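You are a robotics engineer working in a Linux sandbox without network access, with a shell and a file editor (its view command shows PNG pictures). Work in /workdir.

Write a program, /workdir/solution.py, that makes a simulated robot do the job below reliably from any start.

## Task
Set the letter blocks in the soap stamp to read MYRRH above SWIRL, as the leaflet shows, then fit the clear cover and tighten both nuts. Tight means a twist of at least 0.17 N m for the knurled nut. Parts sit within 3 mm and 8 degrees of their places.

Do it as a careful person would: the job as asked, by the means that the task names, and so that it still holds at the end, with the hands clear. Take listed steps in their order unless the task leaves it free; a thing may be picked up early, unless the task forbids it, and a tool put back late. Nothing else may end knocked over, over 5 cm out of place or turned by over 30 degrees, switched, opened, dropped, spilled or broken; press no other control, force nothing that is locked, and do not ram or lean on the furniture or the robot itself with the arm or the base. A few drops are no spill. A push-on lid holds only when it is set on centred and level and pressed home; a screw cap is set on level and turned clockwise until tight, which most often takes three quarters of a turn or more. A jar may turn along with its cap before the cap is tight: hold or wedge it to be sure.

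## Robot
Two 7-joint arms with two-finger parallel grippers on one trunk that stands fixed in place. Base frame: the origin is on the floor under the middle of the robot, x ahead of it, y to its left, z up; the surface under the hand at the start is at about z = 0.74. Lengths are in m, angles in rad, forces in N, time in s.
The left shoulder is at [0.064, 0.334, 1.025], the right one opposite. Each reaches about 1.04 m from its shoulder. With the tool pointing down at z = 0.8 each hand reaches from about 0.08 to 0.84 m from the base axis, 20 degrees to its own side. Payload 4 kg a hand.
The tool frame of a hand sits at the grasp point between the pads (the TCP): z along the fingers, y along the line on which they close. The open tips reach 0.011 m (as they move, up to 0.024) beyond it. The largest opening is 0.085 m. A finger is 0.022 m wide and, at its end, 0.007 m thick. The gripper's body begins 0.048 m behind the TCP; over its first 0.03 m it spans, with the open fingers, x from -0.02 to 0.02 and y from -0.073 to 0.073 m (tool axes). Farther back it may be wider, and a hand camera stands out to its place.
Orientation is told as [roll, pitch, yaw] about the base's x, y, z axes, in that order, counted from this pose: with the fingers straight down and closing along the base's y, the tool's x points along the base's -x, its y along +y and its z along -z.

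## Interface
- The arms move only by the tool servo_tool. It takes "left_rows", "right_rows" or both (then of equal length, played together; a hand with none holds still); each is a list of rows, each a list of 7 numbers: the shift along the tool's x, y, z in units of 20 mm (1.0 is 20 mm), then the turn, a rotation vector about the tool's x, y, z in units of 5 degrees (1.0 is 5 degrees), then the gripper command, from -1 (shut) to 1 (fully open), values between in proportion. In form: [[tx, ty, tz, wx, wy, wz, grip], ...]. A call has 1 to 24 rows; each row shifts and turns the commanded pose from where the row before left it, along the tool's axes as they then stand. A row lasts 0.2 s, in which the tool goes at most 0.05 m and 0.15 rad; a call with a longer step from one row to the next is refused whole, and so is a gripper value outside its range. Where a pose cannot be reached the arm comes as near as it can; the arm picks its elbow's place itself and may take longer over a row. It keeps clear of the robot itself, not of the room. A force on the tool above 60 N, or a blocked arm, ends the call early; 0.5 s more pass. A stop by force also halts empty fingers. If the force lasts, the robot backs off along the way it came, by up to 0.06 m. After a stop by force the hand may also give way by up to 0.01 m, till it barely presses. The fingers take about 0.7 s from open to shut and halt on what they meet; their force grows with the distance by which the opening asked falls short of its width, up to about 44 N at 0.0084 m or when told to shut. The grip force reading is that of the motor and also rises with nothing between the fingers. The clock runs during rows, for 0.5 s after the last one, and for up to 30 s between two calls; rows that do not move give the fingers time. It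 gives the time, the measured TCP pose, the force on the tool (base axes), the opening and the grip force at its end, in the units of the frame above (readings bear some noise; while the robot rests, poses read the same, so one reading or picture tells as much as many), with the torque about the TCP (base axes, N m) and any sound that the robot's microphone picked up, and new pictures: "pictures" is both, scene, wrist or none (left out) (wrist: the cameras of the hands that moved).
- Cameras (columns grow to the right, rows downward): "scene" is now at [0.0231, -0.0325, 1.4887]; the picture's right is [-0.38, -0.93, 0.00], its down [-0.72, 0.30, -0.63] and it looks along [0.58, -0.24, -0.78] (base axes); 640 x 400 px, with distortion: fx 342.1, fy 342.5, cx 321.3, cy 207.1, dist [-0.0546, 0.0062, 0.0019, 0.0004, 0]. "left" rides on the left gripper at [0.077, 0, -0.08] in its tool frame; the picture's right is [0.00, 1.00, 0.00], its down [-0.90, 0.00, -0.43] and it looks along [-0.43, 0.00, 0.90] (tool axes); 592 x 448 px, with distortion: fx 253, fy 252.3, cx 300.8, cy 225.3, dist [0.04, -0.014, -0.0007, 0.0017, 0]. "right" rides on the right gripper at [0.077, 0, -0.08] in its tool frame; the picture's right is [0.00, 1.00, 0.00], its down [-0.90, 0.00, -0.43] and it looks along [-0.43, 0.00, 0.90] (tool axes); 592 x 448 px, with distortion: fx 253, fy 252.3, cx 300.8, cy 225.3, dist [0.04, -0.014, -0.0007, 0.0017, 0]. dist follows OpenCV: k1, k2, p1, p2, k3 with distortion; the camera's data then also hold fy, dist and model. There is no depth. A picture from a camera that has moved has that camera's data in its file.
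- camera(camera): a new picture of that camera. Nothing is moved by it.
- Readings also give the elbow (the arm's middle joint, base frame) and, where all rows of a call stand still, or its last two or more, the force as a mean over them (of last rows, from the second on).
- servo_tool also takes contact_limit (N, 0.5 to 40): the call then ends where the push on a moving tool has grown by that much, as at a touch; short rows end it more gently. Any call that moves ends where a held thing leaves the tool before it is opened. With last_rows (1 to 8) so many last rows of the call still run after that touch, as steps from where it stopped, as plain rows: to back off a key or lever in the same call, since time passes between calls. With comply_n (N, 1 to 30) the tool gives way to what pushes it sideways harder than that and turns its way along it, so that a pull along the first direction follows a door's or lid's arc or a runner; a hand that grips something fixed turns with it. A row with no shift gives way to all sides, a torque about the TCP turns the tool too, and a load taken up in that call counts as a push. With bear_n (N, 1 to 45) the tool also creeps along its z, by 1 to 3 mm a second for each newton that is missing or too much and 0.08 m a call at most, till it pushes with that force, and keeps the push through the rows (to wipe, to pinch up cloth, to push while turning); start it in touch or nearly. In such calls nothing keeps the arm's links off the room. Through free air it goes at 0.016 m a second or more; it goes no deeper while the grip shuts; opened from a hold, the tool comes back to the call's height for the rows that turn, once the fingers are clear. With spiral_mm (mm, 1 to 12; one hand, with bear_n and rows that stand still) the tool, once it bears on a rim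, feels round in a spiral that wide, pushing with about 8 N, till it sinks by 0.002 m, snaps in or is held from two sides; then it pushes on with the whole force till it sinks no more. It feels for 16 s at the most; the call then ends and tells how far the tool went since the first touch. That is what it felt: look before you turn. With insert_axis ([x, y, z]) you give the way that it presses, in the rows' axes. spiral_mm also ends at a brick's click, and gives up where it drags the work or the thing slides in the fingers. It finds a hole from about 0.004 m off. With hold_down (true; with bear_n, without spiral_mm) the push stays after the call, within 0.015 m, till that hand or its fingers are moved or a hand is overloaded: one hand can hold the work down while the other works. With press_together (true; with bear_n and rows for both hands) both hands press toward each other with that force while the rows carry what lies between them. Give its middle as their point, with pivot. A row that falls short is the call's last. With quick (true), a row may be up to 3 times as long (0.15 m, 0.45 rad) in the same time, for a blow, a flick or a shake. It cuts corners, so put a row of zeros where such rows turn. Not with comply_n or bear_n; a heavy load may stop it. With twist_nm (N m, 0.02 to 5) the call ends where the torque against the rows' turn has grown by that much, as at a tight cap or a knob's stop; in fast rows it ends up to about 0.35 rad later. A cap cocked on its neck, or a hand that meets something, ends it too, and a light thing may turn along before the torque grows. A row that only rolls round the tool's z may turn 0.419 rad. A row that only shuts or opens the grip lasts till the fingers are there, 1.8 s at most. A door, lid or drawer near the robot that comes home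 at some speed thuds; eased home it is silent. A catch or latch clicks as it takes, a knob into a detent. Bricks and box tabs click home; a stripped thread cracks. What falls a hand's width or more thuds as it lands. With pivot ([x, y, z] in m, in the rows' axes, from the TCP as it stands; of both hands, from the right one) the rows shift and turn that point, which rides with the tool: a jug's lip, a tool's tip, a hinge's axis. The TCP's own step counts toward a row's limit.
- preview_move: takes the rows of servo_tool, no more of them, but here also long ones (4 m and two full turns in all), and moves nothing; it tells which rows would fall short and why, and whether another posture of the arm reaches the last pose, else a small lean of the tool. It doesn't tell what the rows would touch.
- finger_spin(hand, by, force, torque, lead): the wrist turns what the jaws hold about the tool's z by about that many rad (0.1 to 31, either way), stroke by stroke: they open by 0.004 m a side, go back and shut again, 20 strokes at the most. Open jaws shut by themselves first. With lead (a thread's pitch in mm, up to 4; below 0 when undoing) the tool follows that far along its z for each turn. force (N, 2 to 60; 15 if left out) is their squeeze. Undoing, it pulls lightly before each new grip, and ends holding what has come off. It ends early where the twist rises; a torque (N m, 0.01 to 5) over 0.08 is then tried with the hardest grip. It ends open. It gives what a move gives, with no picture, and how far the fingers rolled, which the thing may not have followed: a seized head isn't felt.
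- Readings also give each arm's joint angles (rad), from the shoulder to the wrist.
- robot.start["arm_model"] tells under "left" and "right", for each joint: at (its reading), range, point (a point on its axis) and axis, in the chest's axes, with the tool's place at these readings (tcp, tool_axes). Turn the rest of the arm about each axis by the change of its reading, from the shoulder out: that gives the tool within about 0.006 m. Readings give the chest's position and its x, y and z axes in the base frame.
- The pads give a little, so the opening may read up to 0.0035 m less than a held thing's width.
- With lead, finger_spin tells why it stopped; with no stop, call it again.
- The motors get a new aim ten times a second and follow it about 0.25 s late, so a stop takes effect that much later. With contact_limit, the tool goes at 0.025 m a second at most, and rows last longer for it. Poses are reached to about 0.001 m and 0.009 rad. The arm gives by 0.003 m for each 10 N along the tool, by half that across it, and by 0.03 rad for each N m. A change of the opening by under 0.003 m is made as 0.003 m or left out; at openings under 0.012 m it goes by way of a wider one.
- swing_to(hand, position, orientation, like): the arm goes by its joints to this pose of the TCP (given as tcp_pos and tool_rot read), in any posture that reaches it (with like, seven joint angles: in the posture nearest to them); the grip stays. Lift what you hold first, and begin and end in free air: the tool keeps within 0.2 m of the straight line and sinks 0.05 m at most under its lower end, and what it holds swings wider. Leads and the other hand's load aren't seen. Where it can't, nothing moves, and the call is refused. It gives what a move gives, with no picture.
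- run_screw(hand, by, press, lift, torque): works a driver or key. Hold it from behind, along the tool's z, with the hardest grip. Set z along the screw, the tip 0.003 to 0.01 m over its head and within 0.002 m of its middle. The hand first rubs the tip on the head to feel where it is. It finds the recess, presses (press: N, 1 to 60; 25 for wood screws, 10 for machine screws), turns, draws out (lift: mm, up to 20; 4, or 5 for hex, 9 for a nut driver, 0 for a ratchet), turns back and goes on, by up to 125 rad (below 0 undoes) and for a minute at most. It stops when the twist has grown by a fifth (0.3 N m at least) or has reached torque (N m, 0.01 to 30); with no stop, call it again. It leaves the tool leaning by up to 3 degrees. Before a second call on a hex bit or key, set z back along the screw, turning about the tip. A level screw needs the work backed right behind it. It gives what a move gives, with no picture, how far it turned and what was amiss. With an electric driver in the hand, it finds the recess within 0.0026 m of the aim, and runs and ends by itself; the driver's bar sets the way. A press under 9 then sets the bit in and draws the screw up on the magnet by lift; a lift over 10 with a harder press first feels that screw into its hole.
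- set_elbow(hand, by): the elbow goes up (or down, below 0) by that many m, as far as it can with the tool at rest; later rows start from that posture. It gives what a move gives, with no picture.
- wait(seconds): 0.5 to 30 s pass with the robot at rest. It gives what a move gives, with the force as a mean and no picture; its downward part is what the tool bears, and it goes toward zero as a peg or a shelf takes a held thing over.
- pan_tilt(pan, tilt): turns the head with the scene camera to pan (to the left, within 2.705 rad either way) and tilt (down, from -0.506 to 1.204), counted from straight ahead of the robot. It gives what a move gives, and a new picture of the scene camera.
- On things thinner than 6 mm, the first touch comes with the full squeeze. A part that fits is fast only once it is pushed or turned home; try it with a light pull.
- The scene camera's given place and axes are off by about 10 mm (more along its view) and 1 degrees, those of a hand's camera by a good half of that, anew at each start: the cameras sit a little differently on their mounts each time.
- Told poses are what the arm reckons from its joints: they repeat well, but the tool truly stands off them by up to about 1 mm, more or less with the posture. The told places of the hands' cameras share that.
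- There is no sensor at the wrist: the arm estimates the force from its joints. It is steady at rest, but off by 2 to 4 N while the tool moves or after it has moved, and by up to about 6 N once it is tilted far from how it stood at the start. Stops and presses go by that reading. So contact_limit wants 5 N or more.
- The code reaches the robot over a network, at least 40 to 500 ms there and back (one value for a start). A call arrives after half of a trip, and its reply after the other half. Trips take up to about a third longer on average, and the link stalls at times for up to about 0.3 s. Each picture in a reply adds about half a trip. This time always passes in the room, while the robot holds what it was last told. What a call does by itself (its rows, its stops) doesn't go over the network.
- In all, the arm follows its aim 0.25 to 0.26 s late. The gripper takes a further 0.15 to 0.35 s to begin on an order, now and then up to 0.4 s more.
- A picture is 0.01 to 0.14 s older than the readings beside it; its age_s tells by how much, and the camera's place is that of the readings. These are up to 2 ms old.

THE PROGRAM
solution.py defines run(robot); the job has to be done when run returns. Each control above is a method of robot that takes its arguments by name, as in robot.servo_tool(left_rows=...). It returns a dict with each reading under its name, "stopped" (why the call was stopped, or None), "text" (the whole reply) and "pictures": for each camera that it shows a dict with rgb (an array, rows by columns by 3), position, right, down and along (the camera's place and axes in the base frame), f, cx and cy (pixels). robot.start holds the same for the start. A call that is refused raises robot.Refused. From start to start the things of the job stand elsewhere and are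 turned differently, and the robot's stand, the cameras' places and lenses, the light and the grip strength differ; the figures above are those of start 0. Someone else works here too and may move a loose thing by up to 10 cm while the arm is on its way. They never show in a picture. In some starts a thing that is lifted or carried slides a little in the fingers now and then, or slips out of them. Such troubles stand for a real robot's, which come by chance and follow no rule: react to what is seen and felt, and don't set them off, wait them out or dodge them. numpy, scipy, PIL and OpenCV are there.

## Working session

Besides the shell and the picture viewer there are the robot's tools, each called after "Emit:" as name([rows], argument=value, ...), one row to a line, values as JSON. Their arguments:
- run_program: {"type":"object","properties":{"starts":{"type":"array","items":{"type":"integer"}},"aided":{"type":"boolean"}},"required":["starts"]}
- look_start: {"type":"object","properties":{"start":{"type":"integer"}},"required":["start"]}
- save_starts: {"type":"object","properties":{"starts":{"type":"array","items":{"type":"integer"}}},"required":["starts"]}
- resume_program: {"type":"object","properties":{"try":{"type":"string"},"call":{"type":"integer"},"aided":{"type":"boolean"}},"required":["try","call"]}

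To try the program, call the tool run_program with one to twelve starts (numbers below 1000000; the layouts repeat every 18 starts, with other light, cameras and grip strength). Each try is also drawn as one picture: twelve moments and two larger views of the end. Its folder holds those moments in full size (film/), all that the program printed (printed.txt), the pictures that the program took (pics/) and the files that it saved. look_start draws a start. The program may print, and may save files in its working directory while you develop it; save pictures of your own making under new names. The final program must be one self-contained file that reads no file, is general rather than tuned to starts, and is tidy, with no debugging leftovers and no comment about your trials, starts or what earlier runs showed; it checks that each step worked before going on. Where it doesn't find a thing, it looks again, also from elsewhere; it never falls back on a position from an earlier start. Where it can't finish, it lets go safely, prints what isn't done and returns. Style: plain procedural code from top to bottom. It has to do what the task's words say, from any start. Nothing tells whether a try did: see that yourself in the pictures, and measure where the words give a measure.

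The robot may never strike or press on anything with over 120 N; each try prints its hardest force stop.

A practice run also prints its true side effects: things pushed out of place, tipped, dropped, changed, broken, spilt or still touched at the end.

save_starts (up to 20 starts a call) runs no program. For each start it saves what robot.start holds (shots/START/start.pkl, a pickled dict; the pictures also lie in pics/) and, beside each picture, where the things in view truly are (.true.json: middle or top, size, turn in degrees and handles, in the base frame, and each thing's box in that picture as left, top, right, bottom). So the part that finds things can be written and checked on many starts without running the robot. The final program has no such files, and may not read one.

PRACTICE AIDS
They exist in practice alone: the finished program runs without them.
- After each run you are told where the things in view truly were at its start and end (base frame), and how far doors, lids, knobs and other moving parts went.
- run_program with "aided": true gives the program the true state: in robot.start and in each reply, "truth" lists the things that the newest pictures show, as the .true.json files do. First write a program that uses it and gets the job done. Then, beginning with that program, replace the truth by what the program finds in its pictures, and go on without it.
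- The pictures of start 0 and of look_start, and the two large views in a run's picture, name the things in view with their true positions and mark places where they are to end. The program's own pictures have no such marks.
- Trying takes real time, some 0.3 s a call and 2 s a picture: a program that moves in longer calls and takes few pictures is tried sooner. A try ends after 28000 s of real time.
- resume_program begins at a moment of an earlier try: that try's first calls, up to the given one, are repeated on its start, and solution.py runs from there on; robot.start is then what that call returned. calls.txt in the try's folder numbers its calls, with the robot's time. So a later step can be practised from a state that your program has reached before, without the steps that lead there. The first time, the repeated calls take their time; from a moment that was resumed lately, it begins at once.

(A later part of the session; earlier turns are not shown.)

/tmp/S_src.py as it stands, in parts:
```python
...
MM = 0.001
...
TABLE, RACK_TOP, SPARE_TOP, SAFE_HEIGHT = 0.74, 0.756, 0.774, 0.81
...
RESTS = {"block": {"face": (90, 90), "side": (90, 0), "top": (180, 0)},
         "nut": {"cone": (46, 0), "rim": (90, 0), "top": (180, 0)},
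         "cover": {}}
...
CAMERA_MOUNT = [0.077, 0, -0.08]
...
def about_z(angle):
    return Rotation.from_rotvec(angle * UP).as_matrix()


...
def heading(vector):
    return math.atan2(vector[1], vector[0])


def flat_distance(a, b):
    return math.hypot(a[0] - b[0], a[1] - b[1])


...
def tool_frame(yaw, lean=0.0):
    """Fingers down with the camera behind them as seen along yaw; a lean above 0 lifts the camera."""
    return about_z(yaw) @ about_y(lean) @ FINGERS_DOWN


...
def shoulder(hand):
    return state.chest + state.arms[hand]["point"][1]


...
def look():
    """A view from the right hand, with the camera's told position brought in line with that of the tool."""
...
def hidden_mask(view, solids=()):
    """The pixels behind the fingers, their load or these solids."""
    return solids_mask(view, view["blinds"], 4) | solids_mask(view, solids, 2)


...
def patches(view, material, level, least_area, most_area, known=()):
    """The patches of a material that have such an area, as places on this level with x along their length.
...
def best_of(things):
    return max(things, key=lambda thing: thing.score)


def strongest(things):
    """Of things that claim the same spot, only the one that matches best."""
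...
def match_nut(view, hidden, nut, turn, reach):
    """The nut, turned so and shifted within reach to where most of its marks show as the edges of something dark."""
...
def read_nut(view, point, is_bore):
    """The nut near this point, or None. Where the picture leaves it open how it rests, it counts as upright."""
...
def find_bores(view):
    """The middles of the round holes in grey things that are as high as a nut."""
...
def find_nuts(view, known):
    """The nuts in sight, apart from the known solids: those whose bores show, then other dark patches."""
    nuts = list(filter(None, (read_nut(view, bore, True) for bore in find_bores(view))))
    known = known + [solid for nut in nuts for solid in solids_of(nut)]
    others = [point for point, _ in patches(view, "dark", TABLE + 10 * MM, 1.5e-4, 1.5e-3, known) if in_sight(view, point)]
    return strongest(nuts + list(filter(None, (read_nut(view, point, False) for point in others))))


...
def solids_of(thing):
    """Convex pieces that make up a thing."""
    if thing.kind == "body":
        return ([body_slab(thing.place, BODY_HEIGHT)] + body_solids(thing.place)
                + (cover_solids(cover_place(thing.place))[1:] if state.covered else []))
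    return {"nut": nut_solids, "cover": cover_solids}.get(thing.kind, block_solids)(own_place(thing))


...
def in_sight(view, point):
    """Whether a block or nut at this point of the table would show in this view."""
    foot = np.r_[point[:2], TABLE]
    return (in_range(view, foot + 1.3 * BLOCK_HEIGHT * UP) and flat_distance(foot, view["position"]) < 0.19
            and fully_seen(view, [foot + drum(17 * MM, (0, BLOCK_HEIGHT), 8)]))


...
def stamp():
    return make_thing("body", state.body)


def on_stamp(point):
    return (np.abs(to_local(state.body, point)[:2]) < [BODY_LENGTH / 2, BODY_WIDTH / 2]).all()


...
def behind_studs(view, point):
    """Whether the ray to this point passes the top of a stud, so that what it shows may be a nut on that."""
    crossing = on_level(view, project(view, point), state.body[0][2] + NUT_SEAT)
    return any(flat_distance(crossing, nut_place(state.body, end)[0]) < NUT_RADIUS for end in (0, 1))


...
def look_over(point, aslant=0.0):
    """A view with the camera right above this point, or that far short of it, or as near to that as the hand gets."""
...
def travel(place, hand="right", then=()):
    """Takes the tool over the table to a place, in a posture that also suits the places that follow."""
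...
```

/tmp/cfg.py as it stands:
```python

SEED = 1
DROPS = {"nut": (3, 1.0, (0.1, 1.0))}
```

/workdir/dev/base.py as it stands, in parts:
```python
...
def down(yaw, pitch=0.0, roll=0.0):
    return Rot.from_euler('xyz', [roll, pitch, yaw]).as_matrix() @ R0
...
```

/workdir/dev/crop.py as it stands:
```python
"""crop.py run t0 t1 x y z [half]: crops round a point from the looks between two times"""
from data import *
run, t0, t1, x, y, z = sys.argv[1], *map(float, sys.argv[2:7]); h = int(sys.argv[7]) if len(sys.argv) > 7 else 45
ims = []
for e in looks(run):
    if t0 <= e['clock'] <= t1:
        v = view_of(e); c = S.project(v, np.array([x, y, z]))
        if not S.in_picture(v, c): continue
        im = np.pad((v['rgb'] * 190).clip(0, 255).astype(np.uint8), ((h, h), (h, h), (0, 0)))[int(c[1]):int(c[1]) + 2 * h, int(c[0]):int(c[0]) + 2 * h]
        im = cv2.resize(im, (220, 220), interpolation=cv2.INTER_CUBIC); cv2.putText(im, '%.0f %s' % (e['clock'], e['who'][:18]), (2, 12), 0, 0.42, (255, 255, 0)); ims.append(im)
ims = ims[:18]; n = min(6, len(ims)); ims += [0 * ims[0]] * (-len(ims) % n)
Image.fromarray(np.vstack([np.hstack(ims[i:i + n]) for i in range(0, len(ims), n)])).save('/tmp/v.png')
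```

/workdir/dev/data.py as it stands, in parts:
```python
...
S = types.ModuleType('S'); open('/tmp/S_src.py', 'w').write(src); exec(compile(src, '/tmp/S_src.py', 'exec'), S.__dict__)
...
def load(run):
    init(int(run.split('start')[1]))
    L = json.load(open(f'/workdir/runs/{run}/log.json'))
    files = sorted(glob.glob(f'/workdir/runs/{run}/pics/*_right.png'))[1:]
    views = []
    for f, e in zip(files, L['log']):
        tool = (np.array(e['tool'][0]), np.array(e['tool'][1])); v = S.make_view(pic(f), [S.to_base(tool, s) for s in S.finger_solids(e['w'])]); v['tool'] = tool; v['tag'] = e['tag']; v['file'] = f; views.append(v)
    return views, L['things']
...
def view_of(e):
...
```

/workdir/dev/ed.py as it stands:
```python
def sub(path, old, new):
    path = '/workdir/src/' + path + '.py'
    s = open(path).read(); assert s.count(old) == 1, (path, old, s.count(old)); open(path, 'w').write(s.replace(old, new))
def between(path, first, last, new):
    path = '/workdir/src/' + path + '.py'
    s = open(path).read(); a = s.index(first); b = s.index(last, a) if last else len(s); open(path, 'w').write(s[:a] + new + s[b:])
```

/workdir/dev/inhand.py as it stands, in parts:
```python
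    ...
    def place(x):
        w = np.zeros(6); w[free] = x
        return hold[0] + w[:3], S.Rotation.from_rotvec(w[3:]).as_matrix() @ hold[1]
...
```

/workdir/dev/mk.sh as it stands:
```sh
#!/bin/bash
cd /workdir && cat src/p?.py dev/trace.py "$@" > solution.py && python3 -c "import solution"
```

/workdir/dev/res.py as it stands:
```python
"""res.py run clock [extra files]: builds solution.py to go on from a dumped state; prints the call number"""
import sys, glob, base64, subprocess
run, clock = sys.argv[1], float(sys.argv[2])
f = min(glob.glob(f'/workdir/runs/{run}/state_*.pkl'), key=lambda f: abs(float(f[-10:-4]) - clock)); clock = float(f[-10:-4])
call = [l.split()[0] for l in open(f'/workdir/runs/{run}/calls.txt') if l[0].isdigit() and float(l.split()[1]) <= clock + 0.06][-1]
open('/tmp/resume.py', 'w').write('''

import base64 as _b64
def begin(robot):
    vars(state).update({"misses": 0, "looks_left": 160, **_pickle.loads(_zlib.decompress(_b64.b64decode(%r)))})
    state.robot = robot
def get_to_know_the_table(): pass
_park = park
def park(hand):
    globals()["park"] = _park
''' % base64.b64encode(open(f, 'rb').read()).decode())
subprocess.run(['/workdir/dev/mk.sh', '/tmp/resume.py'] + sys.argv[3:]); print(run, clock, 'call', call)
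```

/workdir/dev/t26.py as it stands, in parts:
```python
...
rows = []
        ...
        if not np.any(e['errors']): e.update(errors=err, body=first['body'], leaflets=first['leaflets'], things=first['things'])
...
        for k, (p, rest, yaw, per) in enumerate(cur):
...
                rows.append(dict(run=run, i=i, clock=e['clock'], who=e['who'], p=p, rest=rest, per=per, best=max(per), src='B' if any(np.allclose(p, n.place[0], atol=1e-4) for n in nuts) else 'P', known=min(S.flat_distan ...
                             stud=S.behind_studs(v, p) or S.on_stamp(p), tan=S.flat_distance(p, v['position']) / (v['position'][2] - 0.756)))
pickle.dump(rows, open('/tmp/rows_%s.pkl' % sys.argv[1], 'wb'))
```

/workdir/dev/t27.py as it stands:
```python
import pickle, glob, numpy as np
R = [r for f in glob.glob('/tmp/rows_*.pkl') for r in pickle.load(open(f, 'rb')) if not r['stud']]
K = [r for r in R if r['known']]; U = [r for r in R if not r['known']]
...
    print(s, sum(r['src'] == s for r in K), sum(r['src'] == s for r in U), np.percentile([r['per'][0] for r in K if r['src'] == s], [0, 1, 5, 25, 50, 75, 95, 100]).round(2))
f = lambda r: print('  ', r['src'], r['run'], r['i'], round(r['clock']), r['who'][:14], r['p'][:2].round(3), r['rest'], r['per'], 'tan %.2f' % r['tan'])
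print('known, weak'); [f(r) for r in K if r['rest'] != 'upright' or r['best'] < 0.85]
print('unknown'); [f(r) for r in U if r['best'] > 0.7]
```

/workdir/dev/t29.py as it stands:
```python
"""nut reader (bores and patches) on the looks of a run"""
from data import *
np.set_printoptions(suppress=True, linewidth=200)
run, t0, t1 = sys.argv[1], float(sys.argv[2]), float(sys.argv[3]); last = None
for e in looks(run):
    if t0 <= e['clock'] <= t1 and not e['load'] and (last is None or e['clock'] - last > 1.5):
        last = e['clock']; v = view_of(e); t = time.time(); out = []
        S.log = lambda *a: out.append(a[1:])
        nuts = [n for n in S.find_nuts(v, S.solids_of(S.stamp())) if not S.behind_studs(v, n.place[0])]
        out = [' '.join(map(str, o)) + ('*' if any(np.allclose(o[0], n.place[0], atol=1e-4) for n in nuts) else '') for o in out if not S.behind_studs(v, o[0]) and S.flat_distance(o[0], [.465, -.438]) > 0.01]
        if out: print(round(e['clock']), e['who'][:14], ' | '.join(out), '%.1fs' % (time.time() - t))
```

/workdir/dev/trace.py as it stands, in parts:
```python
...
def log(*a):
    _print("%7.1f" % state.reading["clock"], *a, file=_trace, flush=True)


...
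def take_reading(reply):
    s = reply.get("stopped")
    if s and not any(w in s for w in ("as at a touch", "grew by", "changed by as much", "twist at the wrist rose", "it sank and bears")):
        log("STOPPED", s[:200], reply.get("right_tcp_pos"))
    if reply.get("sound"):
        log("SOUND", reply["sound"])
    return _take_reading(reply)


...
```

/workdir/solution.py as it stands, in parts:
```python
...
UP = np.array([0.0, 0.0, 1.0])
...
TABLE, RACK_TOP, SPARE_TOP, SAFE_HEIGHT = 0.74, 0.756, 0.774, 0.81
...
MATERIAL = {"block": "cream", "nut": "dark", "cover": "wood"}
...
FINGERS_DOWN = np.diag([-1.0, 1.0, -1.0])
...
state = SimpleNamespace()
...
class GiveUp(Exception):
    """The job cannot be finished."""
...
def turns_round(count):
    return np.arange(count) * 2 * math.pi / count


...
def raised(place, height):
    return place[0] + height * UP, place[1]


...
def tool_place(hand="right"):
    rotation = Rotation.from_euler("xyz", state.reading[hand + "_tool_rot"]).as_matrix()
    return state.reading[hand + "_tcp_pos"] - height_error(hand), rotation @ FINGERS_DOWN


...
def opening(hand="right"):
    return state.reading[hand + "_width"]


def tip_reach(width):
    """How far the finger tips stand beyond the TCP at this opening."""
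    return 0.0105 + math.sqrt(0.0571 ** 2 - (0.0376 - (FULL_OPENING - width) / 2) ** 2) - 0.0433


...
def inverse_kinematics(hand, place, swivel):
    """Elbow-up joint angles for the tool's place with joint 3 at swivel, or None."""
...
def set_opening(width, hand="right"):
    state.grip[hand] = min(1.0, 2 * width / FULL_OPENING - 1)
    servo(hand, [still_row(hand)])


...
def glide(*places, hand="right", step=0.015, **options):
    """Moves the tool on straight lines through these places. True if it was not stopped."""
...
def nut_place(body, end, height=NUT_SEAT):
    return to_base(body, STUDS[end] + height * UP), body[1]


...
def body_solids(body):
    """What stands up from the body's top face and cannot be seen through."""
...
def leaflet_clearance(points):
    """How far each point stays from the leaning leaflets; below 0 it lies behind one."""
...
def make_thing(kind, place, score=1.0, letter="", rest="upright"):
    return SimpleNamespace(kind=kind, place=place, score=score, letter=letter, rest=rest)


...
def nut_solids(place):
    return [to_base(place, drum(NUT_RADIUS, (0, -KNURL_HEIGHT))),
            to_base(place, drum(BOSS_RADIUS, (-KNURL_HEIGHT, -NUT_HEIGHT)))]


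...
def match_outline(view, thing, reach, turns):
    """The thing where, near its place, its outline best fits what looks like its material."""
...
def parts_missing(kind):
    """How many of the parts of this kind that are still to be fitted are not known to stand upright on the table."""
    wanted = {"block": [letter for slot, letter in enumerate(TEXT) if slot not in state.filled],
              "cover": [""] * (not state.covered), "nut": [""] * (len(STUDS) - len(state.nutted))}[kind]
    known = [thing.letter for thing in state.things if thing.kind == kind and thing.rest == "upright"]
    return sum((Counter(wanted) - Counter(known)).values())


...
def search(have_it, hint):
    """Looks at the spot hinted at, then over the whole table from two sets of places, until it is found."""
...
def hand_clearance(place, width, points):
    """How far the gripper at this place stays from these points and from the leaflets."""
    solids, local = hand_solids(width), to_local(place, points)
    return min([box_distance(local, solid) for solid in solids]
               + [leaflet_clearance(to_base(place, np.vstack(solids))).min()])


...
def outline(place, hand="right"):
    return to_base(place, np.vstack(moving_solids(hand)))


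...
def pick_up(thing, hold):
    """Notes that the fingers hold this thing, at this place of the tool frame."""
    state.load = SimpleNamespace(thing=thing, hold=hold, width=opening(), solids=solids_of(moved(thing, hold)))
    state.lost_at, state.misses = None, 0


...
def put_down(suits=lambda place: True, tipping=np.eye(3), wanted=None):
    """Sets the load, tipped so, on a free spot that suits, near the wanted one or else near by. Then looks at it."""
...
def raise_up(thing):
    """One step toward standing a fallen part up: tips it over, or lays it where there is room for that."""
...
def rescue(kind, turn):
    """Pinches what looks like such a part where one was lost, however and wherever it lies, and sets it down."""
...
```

```bash
cd /workdir/dev; python3 - <<'E'
s = open('t26.py').read()
a = s.index("        v = view_of(e); cur"); b = s.index("pickle.dump")
s = s[:a] + '''        v = view_of(e); cur = []; nuts = S.find_nuts(v, S.solids_of(S.stamp()))
        for k, (p, rest, yaw, per) in enumerate(cur):
            if any(np.allclose(p, n.place[0], atol=1e-4) for n in nuts) or all(S.flat_distance(p, n.place[0]) > 0.014 for n in nuts):
                rows.append(dict(run=run, i=i, clock=e['clock'], who=e['who'], p=p, rest=rest, per=per, best=max(per), src='B' if any(np.allclose(p, n.place[0], atol=1e-4) for n in nuts) else 'P', known=min(S.flat_distance(p, k) for k in known) < 0.012,
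                             stud=S.behind_studs(v, p) or S.on_stamp(p), tan=S.flat_distance(p, v['position']) / (v['position'][2] - 0.756)))
''' + s[b:]
open('t26.py', 'w').write(s)
E
sed -i "s/^for s in 'BP':/for s in 'B':/; s/, np.percentile(\[r\['best'\] for r in U if r\['src'\] == s\], \[50, 90, 99, 100\]).round(2))/)/" t27.py
rm -f /tmp/rows_*; A=$(cd ../runs; ls -d 027_start* 032_start* | grep -v start17); set -- $A; n=$(( ($# + 1) / 2 ))
time (python3 t26.py ${@:1:$n} &  python3 t26.py ${@:$((n+1))} & wait); python3 t27.py | cut -c1-200
```

```text
B 313 0 [0.78 0.82 0.89 0.99 1.05 1.09 1.1  1.1 ]
known, weak
   P 032_start13 24 194 set_block<inne [ 0.42  -0.066] rim [0.34, 0.66, 0.8, 0.23] tan 0.84
   B 032_start13 43 390 look_over<do_t [ 0.691 -0.37 ] top [0.8, 0.64, 0.72, 0.88] tan 1.13
   B 032_start15 11 49 views_of_body< [ 0.432 -0.541] upright [0.78, 0.74, 0.71, 0.45] tan 1.01
   B 027_start5 41 379 look_over<put_ [ 0.451 -0.551] upright [0.79, 0.6, 0.67, 0.45] tan 0.47
   B 027_start6 51 432 look_over<rais [ 0.435 -0.282] upright [0.83, 0.53, 0.42, 0.57] tan 0.04
   B 027_start6 52 437 take<inner [ 0.435 -0.281] upright [0.84, 0.62, 0.54, 0.54] tan 0.46
   B 032_start10 30 283 take<inner [ 0.48  -0.052] cone [0.82, 0.88, 0.78, 0.63] tan 1.05
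   P 032_start11 36 330 take<inner [ 0.556 -0.416] rim [0.34, 0.4, 0.65, 0.23] tan 1.02
   B 032_start11 53 499 fit_cover<inne [ 0.785 -0.171] upright [0.84, 0.75, 0.79, 0.46] tan 0.92
unknown
   P 032_start13 7 33 get_to_know_th [ 0.636 -0.252] cone [0.55, 0.72, 0.68, 0.4] tan 0.61
   P 032_start14 6 29 get_to_know_th [0.648 0.114] cone [0.44, 0.71, 0.64, 0.59] tan 0.81
   P 032_start14 45 383 take<inner [0.755 0.118] rim [0.34, 0.51, 0.71, 0.29] tan 1.16
real	2m8.323s
user	3m36.884s
sys	0m2.699s
```

```bash
cd /workdir/dev; python3 - <<'E'
from ed import sub, between
sub('p4', '''def read_nut(view, point, is_bore):''', '''def read_nut(view, hidden, point, is_bore):''')
sub('p4', '''    hidden, nuts = hidden_mask(view), []
    for rest in ("upright", *RESTS["nut"]):''', '''    nuts = []
    for rest in ("upright", *RESTS["nut"]):''')
between('p4', 'def find_nuts', 'def cover_solids', '''def find_nuts(view, known):
    """The nuts in sight, apart from the known solids: those whose bores show, then other dark patches."""
    hidden = hidden_mask(view, known)
    nuts = list(filter(None, (read_nut(view, hidden, bore, True) for bore in find_bores(view))))
    known = known + [solid for nut in nuts for solid in solids_of(nut)]
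    for point, _ in patches(view, "dark", TABLE + 10 * MM, 1.5e-4, 1.5e-3, known):
        nuts.append(read_nut(view, hidden, point, False) if in_sight(view, point) else None)
    return strongest([nut for nut in nuts if nut])


''')
sub('p1', 'MATERIAL = {"block": "cream", "nut": "dark", "cover": "wood"}', 'MATERIAL = {"block": "cream", "nut": "dark", "cover": "wood"}')
E
python3 t29.py 032_start17 450 560 | cut -c1-200; python3 crop.py 032_start17 490 550 0.44 -0.303 0.752 40
```

```text
453 look_over<put_ [ 0.357  -0.1445  0.7523] rim -144 [0.53, 0.75, 0.75, 0.38] 0.4s
460 take<inner [ 0.3577 -0.1382  0.756 ] upright 0 [1.07, 0.71, 0.72, 0.6]* 0.2s
478 look_over<do_t [ 0.4407 -0.3036  0.7527] cone 150 [0.62, 1.0, 0.71, 0.53]* 0.6s
484 look_over<sear [ 0.4395 -0.3035  0.7527] cone 135 [0.74, 0.99, 0.68, 0.53]* 0.4s
492 take<inner [ 0.4408 -0.3031  0.7527] cone 141 [0.58, 0.8, 0.57, 0.45] | [ 0.4409 -0.3032  0.7527] cone 141 [0.63, 0.81, 0.57, 0.54] 0.6s
494 look_over<rais [ 0.4403 -0.3037  0.7527] cone 141 [0.66, 1.0, 0.75, 0.57]* 0.4s
498 take<inner [ 0.441  -0.3031  0.7527] cone 144 [0.58, 0.81, 0.59, 0.45] 0.4s
501 look_over<rais [ 0.4403 -0.3034  0.7527] cone 147 [0.64, 1.0, 0.74, 0.55]* 0.4s
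511 take<inner [ 0.4401 -0.3034  0.7527] cone 144 [0.61, 0.96, 0.71, 0.48]* 0.4s
525 look_over<do_t [ 0.4402 -0.3034  0.7527] cone 147 [0.65, 1.0, 0.73, 0.54]* 0.4s
531 look_over<sear [ 0.4395 -0.3033  0.7527] cone 138 [0.73, 0.97, 0.68, 0.55]* 0.4s
537 search<inner [ 0.4406 -0.3026  0.7527] cone 141 [0.81, 0.91, 0.75, 0.69]* 0.3s
549 take<inner [ 0.4395 -0.3034  0.7527] cone 144 [0.6, 0.98, 0.67, 0.5]* 0.4s
```

View /tmp/v.png

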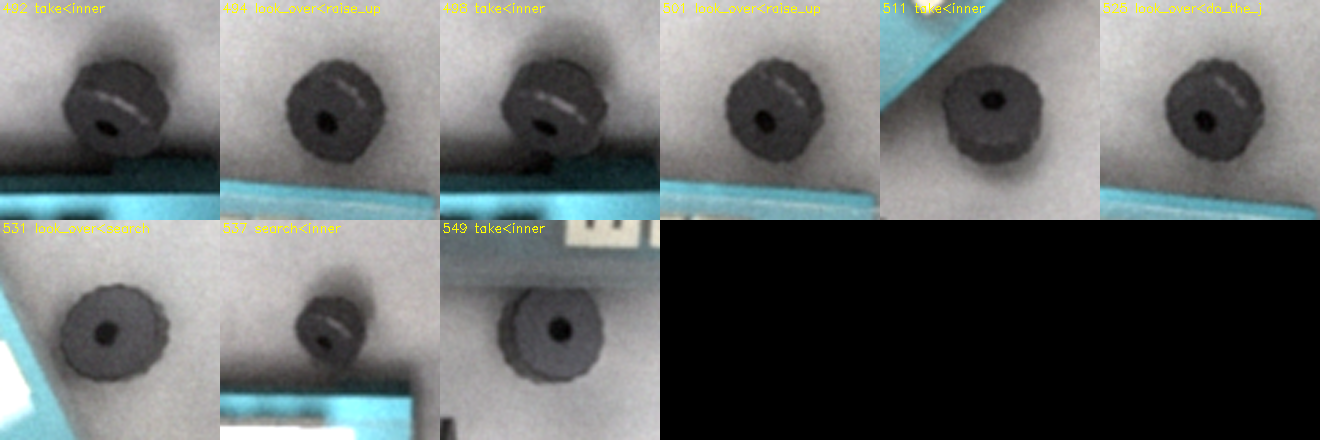

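```bash
cd /workdir/dev; python3 - <<'E'
from ed import sub, between
sub('p4', '''    return best if best.score > (0.65 if is_bore and best.rest == "upright" else 0.83) else None
''', '''    least = 0.83 if not is_bore else 0.65 if best.rest == "upright" else 0.77
    return best if best.score > least else None
''')
between('p5', 'def look_over', 'def look_at', '''def look_over(point, aslant=0.0):
    """A view with the camera right above this point, or that far off it, or as near to that as the hand gets."""
    toward = heading(shoulder("right") - point)
    for short, lean, turn in itertools.product((aslant, -aslant, 0.07, -0.07, 0.12), (0.2, 0.45), (0.0, 0.8, -0.8)):
        rotation = tool_frame(toward + turn, lean)
        camera = np.r_[point[:2], TABLE + 0.21] + short * about_z(toward)[:, 0]
        if travel((camera - rotation @ CAMERA_MOUNT, rotation)):
            break
    return look()


''')
E
cd /workdir; grep -c "carried" runs/032_*/trace.txt | awk -F: '{s+=$2} END {print s, "carried"}'; grep -B2 "high carry" runs/032_*/trace.txt runs/027_*/trace.txt runs/033*/trace.txt | cut -c6-190; tail -22 runs/033_start17/trace.txt | cut -c1-170
```

```text
172 carried
027_start2/trace.txt-  309.1 >set_block I
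027_start2/trace.txt-  309.1 >take block I upright [ 0.7174 -0.4174  0.7685] -18 s0.92 turn 0.00 lean 0.00 room 0.009
027_start2/trace.txt:  320.1 high carry

027_start3/trace.txt-  769.1 >take nut  upright [ 0.796  -0.5859  0.756 ] 0 s0.97 turn 3.67 lean 0.35 room 0.009
027_start3/trace.txt-  782.6 >put_down nut
027_start3/trace.txt:  782.6 high carry

033_start17/trace.txt- 1534.9 >take nut  top [ 0.4064 -0.3618  0.7455] 0 s0.71 turn 5.76 lean 0.87 room 0.030
033_start17/trace.txt- 1550.0 >put_down nut
033_start17/trace.txt: 1550.0 high carry
 1724.8 >search ('find_stamp', array([ 0.386, -0.216,  0.758]))
 1735.4 >tighten_nut 
 1735.4 >raise_up nut  rim [ 0.3685 -0.345   0.7523] 27 s0.93
 1735.4 >rescue ('nut', 0.0, array([ 0.36359995, -0.34427133,  0.7523    ]))
 1760.2 >put_down nut
 1762.1 carried 4 [-0.2 -0.6  0.5] 0.004 z 0.773 0.773 [-0.1  0.2 -0.1  0.  -0.1 -0.2  0.1]
 1766.8 >raise_up nut  rim [ 0.3861 -0.3584  0.7523] 28 s0.85
 1766.8 >take nut  rim [ 0.3862 -0.3584  0.7523] 30 s0.83 turn 3.14 lean 0.00 room 0.022
 1776.9 >put_down nut
 1780.3 carried 11 [-0.3 -0.2  0. ] 0.003 z 0.777 0.777 [ 0.1  0.2  0.2  0.1 -0.4 -0.1  0.4]
 1785.2 >raise_up nut  rim [ 0.3866 -0.3607  0.7523] 0 s0.93
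 1785.2 >take nut  rim [ 0.3865 -0.3608  0.7523] -5 s0.93 turn 3.14 lean 0.00 room 0.018
 1794.7 >put_down nut
 1796.8 carried 5 [-0.   0.1 -0.2] 0.003 z 0.777 0.777 [-0.   0.2 -0.   0.1 -0.2 -0.2  0.2]
 1801.6 >raise_up nut  top [ 0.3825 -0.3584  0.7455] -53 s0.93
 1801.6 >take nut  top [ 0.3825 -0.3585  0.7455] -10 s0.93 turn 2.62 lean 0.00 room 0.023
 1810.4 >put_down nut
 1812.2 carried 3 [ 0.1 -0.3 -0.3] 0.004 z 0.773 0.773 [-0.1  0.2 -0.1  0.  -0.  -0.2 -0. ]
 1817.2 >raise_up nut  top [ 0.3849 -0.3593  0.7455] -26 s0.93
 1817.2 >take nut  top [ 0.3849 -0.3592  0.7455] -174 s0.92 turn 3.14 lean 0.87 room 0.015
 1833.7 Trying again to tighten nut 2: the fingers did not close on the part as they should.
 1833.7 Not done, as it could not tighten nut 2. Still to do: tighten nut 2, and the steps after it.
```

```bash
cd /workdir; sed -i 's/SEED = 1/SEED = 2/' /tmp/cfg.py; python3 dev/res.py 032_start17 432.4 /tmp/cfg.py dev/drop.py
```

```text
032_start17 432.4 call 224
```

Emit:
resume_program(try="032_start17", call=224)

```text
start 17: the program ran to its end; ended at 1668 s after 354 calls; force stops 0; side effects: none; picture: runs/034_start17/film.png
truly, at the start (base frame, m): stamp body middle [0.549, -0.294, 0.768], turned -99.0 degrees; letter m block middle [0.474, -0.075, 0.754], turned -93.0 degrees; letter y block middle [0.728, -0.659, 0.754], turned -99.0 degrees; letter r block middle [0.423, -0.316, 0.754], turned 114.0 degrees; letter r block middle [0.461, -0.641, 0.754], turned 8.0 degrees; letter h block middle [0.448, -0.235, 0.754], turned 157.0 degrees; letter s block middle [0.368, -0.459, 0.754], turned 6.0 degrees; letter w block middle [0.471, -0.346, 0.754], turned -80.0 degrees; letter i block middle [0.727, -0.418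, 0.754], turned -175.0 degrees; letter r block middle [0.414, -0.176, 0.754], turned 22.0 degrees; letter l block middle [0.436, 0.023, 0.754], turned 92.0 degrees; stamp cover middle [0.69, -0.3, 0.755], turned -112.0 degrees; knurled nut middle [0.357, -0.139, 0.748], turned 80.0 degrees; knurled nut middle [0.466, -0.439, 0.748], turned -171.0 degrees; letter u block middle [0.56, -0.482, 0.759], turned -90.0 degrees; spacer ring middle [0.491, 0.113, 0.745], turned -90.0 degrees
truly, at the end (base frame, m): stamp body middle [0.386, -0.219, 0.768], turned 90.0 degrees; letter m block middle [0.368, -0.252, 0.76], turned 89.0 degrees; letter y block middle [0.368, -0.235, 0.76], turned 89.0 degrees; letter r block middle [0.368, -0.219, 0.76], turned 90.0 degrees; letter r block middle [0.404, -0.202, 0.76], turned 90.0 degrees; letter h block middle [0.368, -0.186, 0.76], turned 90.0 degrees; letter s block middle [0.404, -0.252, 0.76], turned 89.0 degrees; letter w block middle [0.404, -0.235, 0.76], turned 89.0 degrees; letter i block middle [0.404, -0.219, 0.76], turned 90.0 degrees; letter r block middle [0.368, -0.202, 0.76], turned 90.0 degrees; letter l block middle [0.404, -0.186, 0.76], turned 90.0 degrees; stamp cover middle [0.386, -0.219, 0.79], turned 90.0 degrees; knurled nut middle [0.386, -0.161, 0.791], turned 105.0 degrees; knurled nut middle [0.386, -0.277, 0.791], turned 47.0 degrees; letter t block middle [0.56, -0.436, 0.759], turned -90.0 degrees; letter u block middle [0.56, -0.482, 0.759], turned -90.0 degrees
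476 Trying again to tighten nut 1: the part slipped out of the fingers.
670 Trying again to tighten nut 1: the part slipped out of the fingers.
702 Trying again to tighten nut 1: the part slipped out of the fingers.
1170 Trying again to tighten nut 2: the part slipped out of the fingers.
1316 Trying again to tighten nut 2: the part slipped out of the fingers.
1350 Trying again to tighten nut 2: the part slipped out of the fingers.
1660 Done: the stamp reads MYRRH above SWIRL, the cover is on and both nuts are tight.
```

```bash
cd /workdir; cat > dev/tr.sh <<'E'
#!/bin/bash
# tr.sh [run]: the main lines of the newest trace
r=${1:-$(ls -d /workdir/runs/* | tail -1 | xargs basename)}
grep -v " refit\| spin \| carried\| nut \[\|find_stamp\|>move_stamp\| above \| check \|>tighten_nut\|>set_block\|>fit_cover" /workdir/runs/$r/trace.txt | cut -c1-${2:-120} | sed 's/Trying again to/RETRY/; s/  */ /g'
E
chmod +x dev/tr.sh; dev/tr.sh
```

```text
 432.4 >take body upright [ 0.549 -0.2945 0.758 ] -101 s1.00 turn 0.00 lean 0.00 room 0.076
 440.8 >put_down body
 452.9 >take nut upright [ 0.3571 -0.1365 0.756 ] 0 s0.99 turn 4.19 lean 0.00 room 0.014
 476.4 RETRY tighten nut 1: the part slipped out of the fingers.
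 491.9 >raise_up nut top [ 0.4148 -0.3616 0.7455] 0 s1.00
 494.9 >take nut top [ 0.4154 -0.3625 0.7455] 0 s1.00 turn 4.71 lean 0.00 room 0.017
 504.6 >put_down nut
 517.7 >raise_up nut top [ 0.4061 -0.3815 0.7455] 0 s0.97
 523.6 >take nut top [ 0.4056 -0.3819 0.7455] 0 s1.00 turn 5.76 lean 0.87 room 0.020
 537.0 >put_down nut
 537.0 high carry
 570.0 >raise_up nut rim [ 0.4233 -0.3793 0.7523] 59 s0.94
 572.0 >take nut rim [ 0.4232 -0.3793 0.7523] 59 s0.94 turn 3.14 lean 0.00 room 0.015
 582.1 >put_down nut
 592.3 >raise_up nut rim [ 0.4259 -0.4031 0.7523] 29 s0.98
 594.2 >take nut rim [ 0.4259 -0.4034 0.7523] 29 s0.99 turn 0.00 lean 0.87 room 0.010
 616.7 >put_down nut
 616.7 STOPPED stopped in row 15 (right hand): the arm was blocked (upper arm on something outside); the commanded pose
 620.4 high carry
 649.5 >take nut upright [ 0.446 -0.3816 0.756 ] 0 s1.10 turn 3.67 lean 0.00 room 0.008
 669.9 RETRY tighten nut 1: the part slipped out of the fingers.
 682.9 >take nut upright [ 0.394 -0.4077 0.756 ] 0 s1.10 turn 4.19 lean 0.00 room 0.030
 701.5 RETRY tighten nut 1: the part slipped out of the fingers.
 713.1 >raise_up nut cone [ 0.3757 -0.4074 0.7527] 122 s0.98
 719.0 >take nut cone [ 0.3764 -0.4072 0.7527] 126 s1.00 turn 0.00 lean 0.00 room 0.033
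 729.8 >put_down nut
 747.5 >raise_up nut cone [ 0.3863 -0.3989 0.7527] -3 s1.00
 749.8 >take nut cone [ 0.3861 -0.3987 0.7527] 6 s1.00 turn 0.00 lean 0.87 room 0.009
 763.2 >rescue ('nut', 2.356194490192345, array([ 0.38608238, -0.39874929, 0.75268896]))
 801.1 >put_down nut
 814.0 >raise_up nut cone [ 0.386 -0.3991 0.7527] -6 s1.00
 816.0 >take nut cone [ 0.3856 -0.3994 0.7527] 0 s1.00 turn 0.00 lean 0.87 room 0.015
 835.0 >put_down nut
 856.2 >take nut upright [ 0.4053 -0.4004 0.756 ] 0 s1.09 turn 3.67 lean 0.00 room 0.015
 885.1 left 0.0699 [1.6, 0.7, 2.2] 42.9
 888.5 down [ 0.3 -0.5 6.3] [2.6, -0.6, 1.4]
 892.2 spiral [-1.2 -1.3 0.3]
 1119.9 >take body upright [ 0.3866 -0.2591 0.758 ] -90 s1.00 turn 3.14 lean 0.00 room 0.107
 1129.4 >put_down body
 1146.5 >take nut upright [ 0.4655 -0.4386 0.756 ] 0 s1.09 turn 3.67 lean 0.00 room 0.043
 1169.6 RETRY tighten nut 2: the part slipped out of the fingers.
 1188.2 >raise_up nut top [ 0.3872 -0.3988 0.7455] 0 s0.99
 1191.7 >take nut top [ 0.389 -0.3998 0.7455] 0 s0.99 turn 0.52 lean 0.87 room 0.010
 1210.2 >put_down nut
 1210.2 STOPPED stopped in row 14 (right hand): the arm was blocked (upper arm on something outside); the commanded pose
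 1213.7 high carry
 1242.2 >raise_up nut rim [ 0.4075 -0.4007 0.7523] 53 s0.95
 1244.3 >take nut rim [ 0.4073 -0.4003 0.7523] 53 s0.95 turn 0.00 lean 0.87 room 0.007
 1265.9 >put_down nut
 1265.9 STOPPED stopped in row 14 (right hand): the arm was blocked; the commanded pose is now the measured one [0.422, 
 1269.6 high carry
 1299.4 >take nut upright [ 0.4252 -0.3816 0.756 ] 0 s1.10 turn 3.67 lean 0.00 room 0.032
 1315.9 RETRY tighten nut 2: the part slipped out of the fingers.
 1330.6 >take nut upright [ 0.3937 -0.3543 0.756 ] 0 s1.10 turn 3.67 lean 0.00 room 0.015
 1349.6 RETRY tighten nut 2: the part slipped out of the fingers.
 1365.6 >take nut upright [ 0.3815 -0.3082 0.756 ] 0 s0.79 turn 4.71 lean 0.00 room 0.002
 1374.1 >search ('gather', array([ 0.382, -0.308, 0.756]))
 1376.9 >take nut upright [ 0.3817 -0.308 0.756 ] 0 s0.90 turn 4.71 lean 0.20 room 0.004
 1387.0 >put_down nut
 1401.4 >take nut upright [ 0.3853 -0.3605 0.756 ] 0 s1.06 turn 3.14 lean 0.00 room 0.016
 1426.8 left 0.0699 [0.2, -1.4, 1.1] 43.1
 1429.9 down [0.2 0.4 6.5] [-1.5, 0.8, 1.5]
 1433.5 spiral [-1.4 -0.9 0.3]
```

```bash
cd /workdir; grep -n "STOPPED" runs/034_start17/trace.txt | cut -c1-260; awk '$2>=600 && $2<=650' runs/034_start17/calls.txt | cut -c1-200; ls runs/034_start17 runs/034_start17/film
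```

```text
54:  616.7 STOPPED stopped in row 15 (right hand): the arm was blocked (upper arm on something outside); the commanded pose is now the measured one [0.4378, -0.3872, 0.7845]
147: 1210.2 STOPPED stopped in row 14 (right hand): the arm was blocked (upper arm on something outside); the commanded pose is now the measured one [0.3937, -0.4079, 0.786]
156: 1265.9 STOPPED stopped in row 14 (right hand): the arm was blocked; the commanded pose is now the measured one [0.422, -0.3812, 0.79]
303 603.6 s swing_to
304 610.7 s swing_to
305 610.9 s camera
306 613.8 s servo_tool
307 615.5 s servo_tool
308 616.7 s servo_tool
309 620.4 s servo_tool
310 622.2 s servo_tool
311 625.8 s swing_to
312 629.7 s swing_to
313 635.2 s servo_tool
314 638.7 s servo_tool
315 640.1 s servo_tool
316 641.8 s servo_tool
317 645.8 s swing_to
318 649.5 s swing_to
319 649.7 s camera
runs/034_start17:
calls.txt
film
film.png
looks.pkl
pics
printed.txt
solution.py
state_0432.4.pkl
state_0491.9.pkl
state_0682.9.pkl
state_0713.1.pkl
state_1119.9.pkl
state_1188.2.pkl
state_1330.6.pkl
state_1365.6.pkl
trace.txt

runs/034_start17/film:
00_431s.png
01_481s.png
02_534s.png
03_626s.png
04_697s.png
05_779s.png
06_867s.png
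07_1012s.png
08_1135s.png
09_1331s.png
10_1493s.png
11_1668s.png
```

View /workdir/runs/034_start17/film.png

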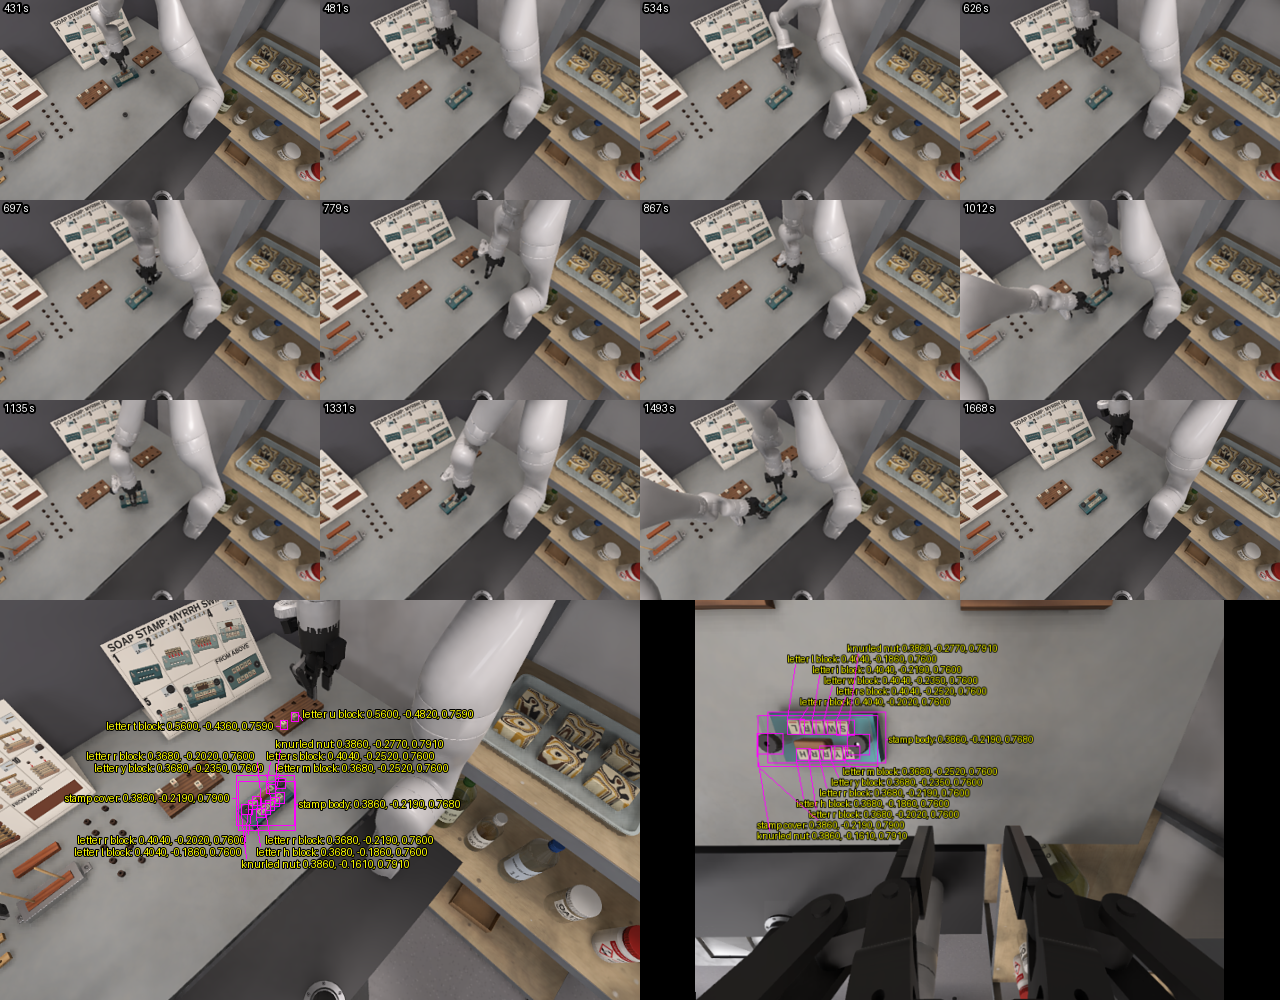

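```bash
cd /workdir; awk '$1>=745 && $1<=816' runs/034_start17/trace.txt | cut -c1-150; cd dev; python3 crop.py 034_start17 745 830 0.386 -0.399 0.752 40
```

```text
  747.5 nut [ 0.4657 -0.4393  0.756 ] upright 0 [1.04, 0.63, 0.61, 0.7]
  747.5 nut [ 0.3863 -0.3989  0.7527] cone -3 [0.79, 1.0, 0.88, 0.7]
  747.5 >raise_up nut  cone [ 0.3863 -0.3989  0.7527] -3 s1.00
  749.8 nut [ 0.4655 -0.4393  0.756 ] upright 0 [1.07, 0.68, 0.63, 0.74]
  749.8 nut [ 0.3861 -0.3987  0.7527] cone 6 [0.78, 1.0, 0.79, 0.73]
  749.8 >take nut  cone [ 0.3861 -0.3987  0.7527] 6 s1.00 turn 0.00 lean 0.87 room 0.009
  763.2 nut [ 0.3872 -0.3986  0.7527] cone 0 [0.8, 0.81, 0.76, 0.67]
  763.2 >rescue ('nut', 2.356194490192345, array([ 0.38608238, -0.39874929,  0.75268896]))
  801.1 >put_down nut
  802.7 carried 2 [ 0.   0.6 -0.3] 0.007 z 0.773 0.773 [-0.1  0.1 -0.1  0.  -0.1 -0.2  0.1]
  814.0 nut [ 0.4659 -0.4392  0.756 ] upright 0 [1.05, 0.67, 0.62, 0.7]
  814.0 nut [ 0.386  -0.3991  0.7527] cone -6 [0.77, 1.0, 0.87, 0.69]
  814.0 >raise_up nut  cone [ 0.386  -0.3991  0.7527] -6 s1.00
  816.0 nut [ 0.4654 -0.4392  0.756 ] upright 0 [1.05, 0.66, 0.61, 0.72]
  816.0 nut [ 0.3856 -0.3994  0.7527] cone 0 [0.76, 1.0, 0.86, 0.66]
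  816.0 >take nut  cone [ 0.3856 -0.3994  0.7527] 0 s1.00 turn 0.00 lean 0.87 room 0.015
```

View /tmp/v.png

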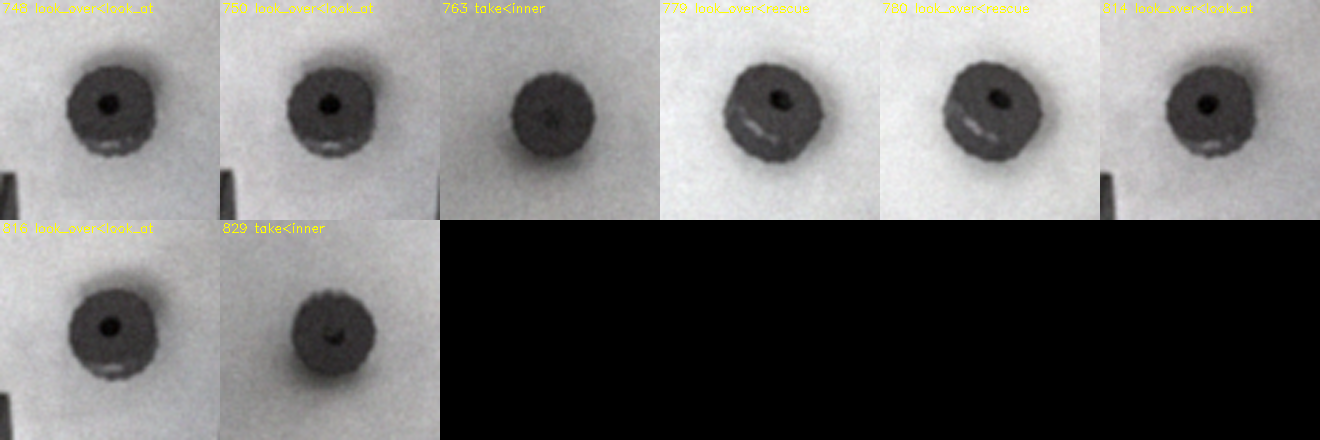

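```bash
cd /workdir/dev; python3 - <<'E'
from ed import sub, between
sub('p6', '''    if thing.kind == "block" and thing.rest != "upright" and match_outline(view, thing, 4 * MM, [0]).score > 0.6:
        return thing
''', '''    if thing.rest != "upright" and still_lies(view, thing):
        return thing
''')
sub('p6', '''def seen_again(thing, view):''', '''def still_lies(view, thing):
    """Whether a fallen part shows where it was."""
    if thing.kind == "nut":
        return match_nut(view, hidden_mask(view, solids_of(stamp())), thing, 0.0, 3 * MM).score > 0.6
    return match_outline(view, thing, 4 * MM, [0]).score > 0.6


def seen_again(thing, view):''')
sub('p1', '''def find_posture(hand, places):''', '''def wrist_stays_bent(place):
    """Whether the right wrist is far from straight at this place. Near to that, rows swing the elbow far out."""
    angles = inverse_kinematics("right", place, 0.0)
    return angles is not None and math.cos(angles[4]) * math.sin(angles[5]) > 0.15


def find_posture(hand, places):''')
sub('p6', '''    if (all(leaflet_clearance(outline(place)).min() > 3 * MM for place in way)
''', '''    if (all(leaflet_clearance(outline(place)).min() > 3 * MM and wrist_stays_bent(place) for place in way)
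''')
sub('p6', '''                    and hand_clearance(tool, state.load.width + 8 * MM, points) > 8 * MM):''',
'''                    and hand_clearance(tool, state.load.width + 8 * MM, points) > 8 * MM and wrist_stays_bent(tool)):''')
between('p6', 'def rescue', 'def fitting_grasp', '''def rescue(kind, turn):
    """Pinches what looks like such a part where one was lost, however it lies, and sets it down. True if it did."""
    for _ in range(2):
        view = look_over(state.lost_at)
        known = [solid for thing in state.things if thing.kind != "cover" and thing.rest == "upright"
                 for solid in solids_of(thing)] + [nut_solids(nut_place(state.body, end))[0] for end in state.nutted]
        known += body_solids(state.body) if kind == "block" else []
        found = [place for place in patches(view, MATERIAL[kind], SPARE_TOP, 0.8e-4, 1.5e-3, known)
                 if flat_distance(place[0], state.lost_at) < 0.09]
        log("rescue sees", [place[0].round(3) for place in found])
        if not found:
            return False
        point, axes = min(found, key=lambda place: flat_distance(place[0], state.lost_at))
        state.lost_at = point
    set_opening(0.036)
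    for yaw in heading(axes[:, 0]) + turn + turns_round(2):
        tool = np.r_[point[:2], TABLE + tip_reach(opening())], tool_frame(yaw)
        if travel(raised(tool, 0.1), then=[tool]):
            glide(tool, step=0.005, contact_limit=6)
            glide(raised(state.aim["right"], 4 * MM))
            set_opening(0.0)
            log("rescue pinch", tool_place()[0].round(4), opening())
            if opening() < 8 * MM:
                set_opening(0.036)
                return False
            origin = tip_reach(opening()) * UP if kind == "cover" else (tip_reach(opening()) - 0.014) * UP
            pick_up(make_thing(kind, None), (origin, FINGERS_DOWN))
            glide(raised(state.aim["right"], 0.025), step=0.005)
            put_down()
            return True
    return False


def gather(kind):
    """Sees to it that all parts of a kind that are still to be fitted are known, and stand upright on the table."""
    def fallen():
        return [thing for thing in state.things if thing.kind == kind and thing.rest != "upright"]

    for _ in range(15):
        if not parts_missing(kind):
            return
        hint = state.body[0] if state.lost_at is None else state.lost_at
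        if fallen():
            raise_up(best_of(fallen()))
        elif not search(lambda: fallen() or not parts_missing(kind), hint) and state.lost_at is not None:
            any(rescue(kind, turn) for turn in np.radians([0, 90, 45, 135]))
    raise GiveUp(f"a {kind} was not found")


''')
E
python3 - <<'E'
s = open('/workdir/dev/trace.py').read()
s = s.replace('''    if reply.get("sound"):''', '''    e = reply.get("right_elbow")
    if e is not None and -e[1] > 0.40 + 1.5 * max(0, e[0] - 0.3):
        log("ELBOW", e, _sys._getframe(2).f_code.co_name, _sys._getframe(3).f_code.co_name, reply["right_tcp_pos"])
    if reply.get("sound"):''')
open('/workdir/dev/trace.py', 'w').write(s)
E
cat > /tmp/cfg.py <<'E'

SEED = 3
DROPS = {"nut": (1, 1.0, (0.5, 1.1)), "block": (1, 0.25, (0.3, 1.1)), "cover": (1, 0.8, (0.2, 1.1)), "body": (1, 0.3, (0.2, 0.9))}
E
cd /workdir; dev/mk.sh /tmp/cfg.py dev/drop.py; python3 -c "import ast;ast.parse(open('solution.py').read())"
```

```text
(no output)
```

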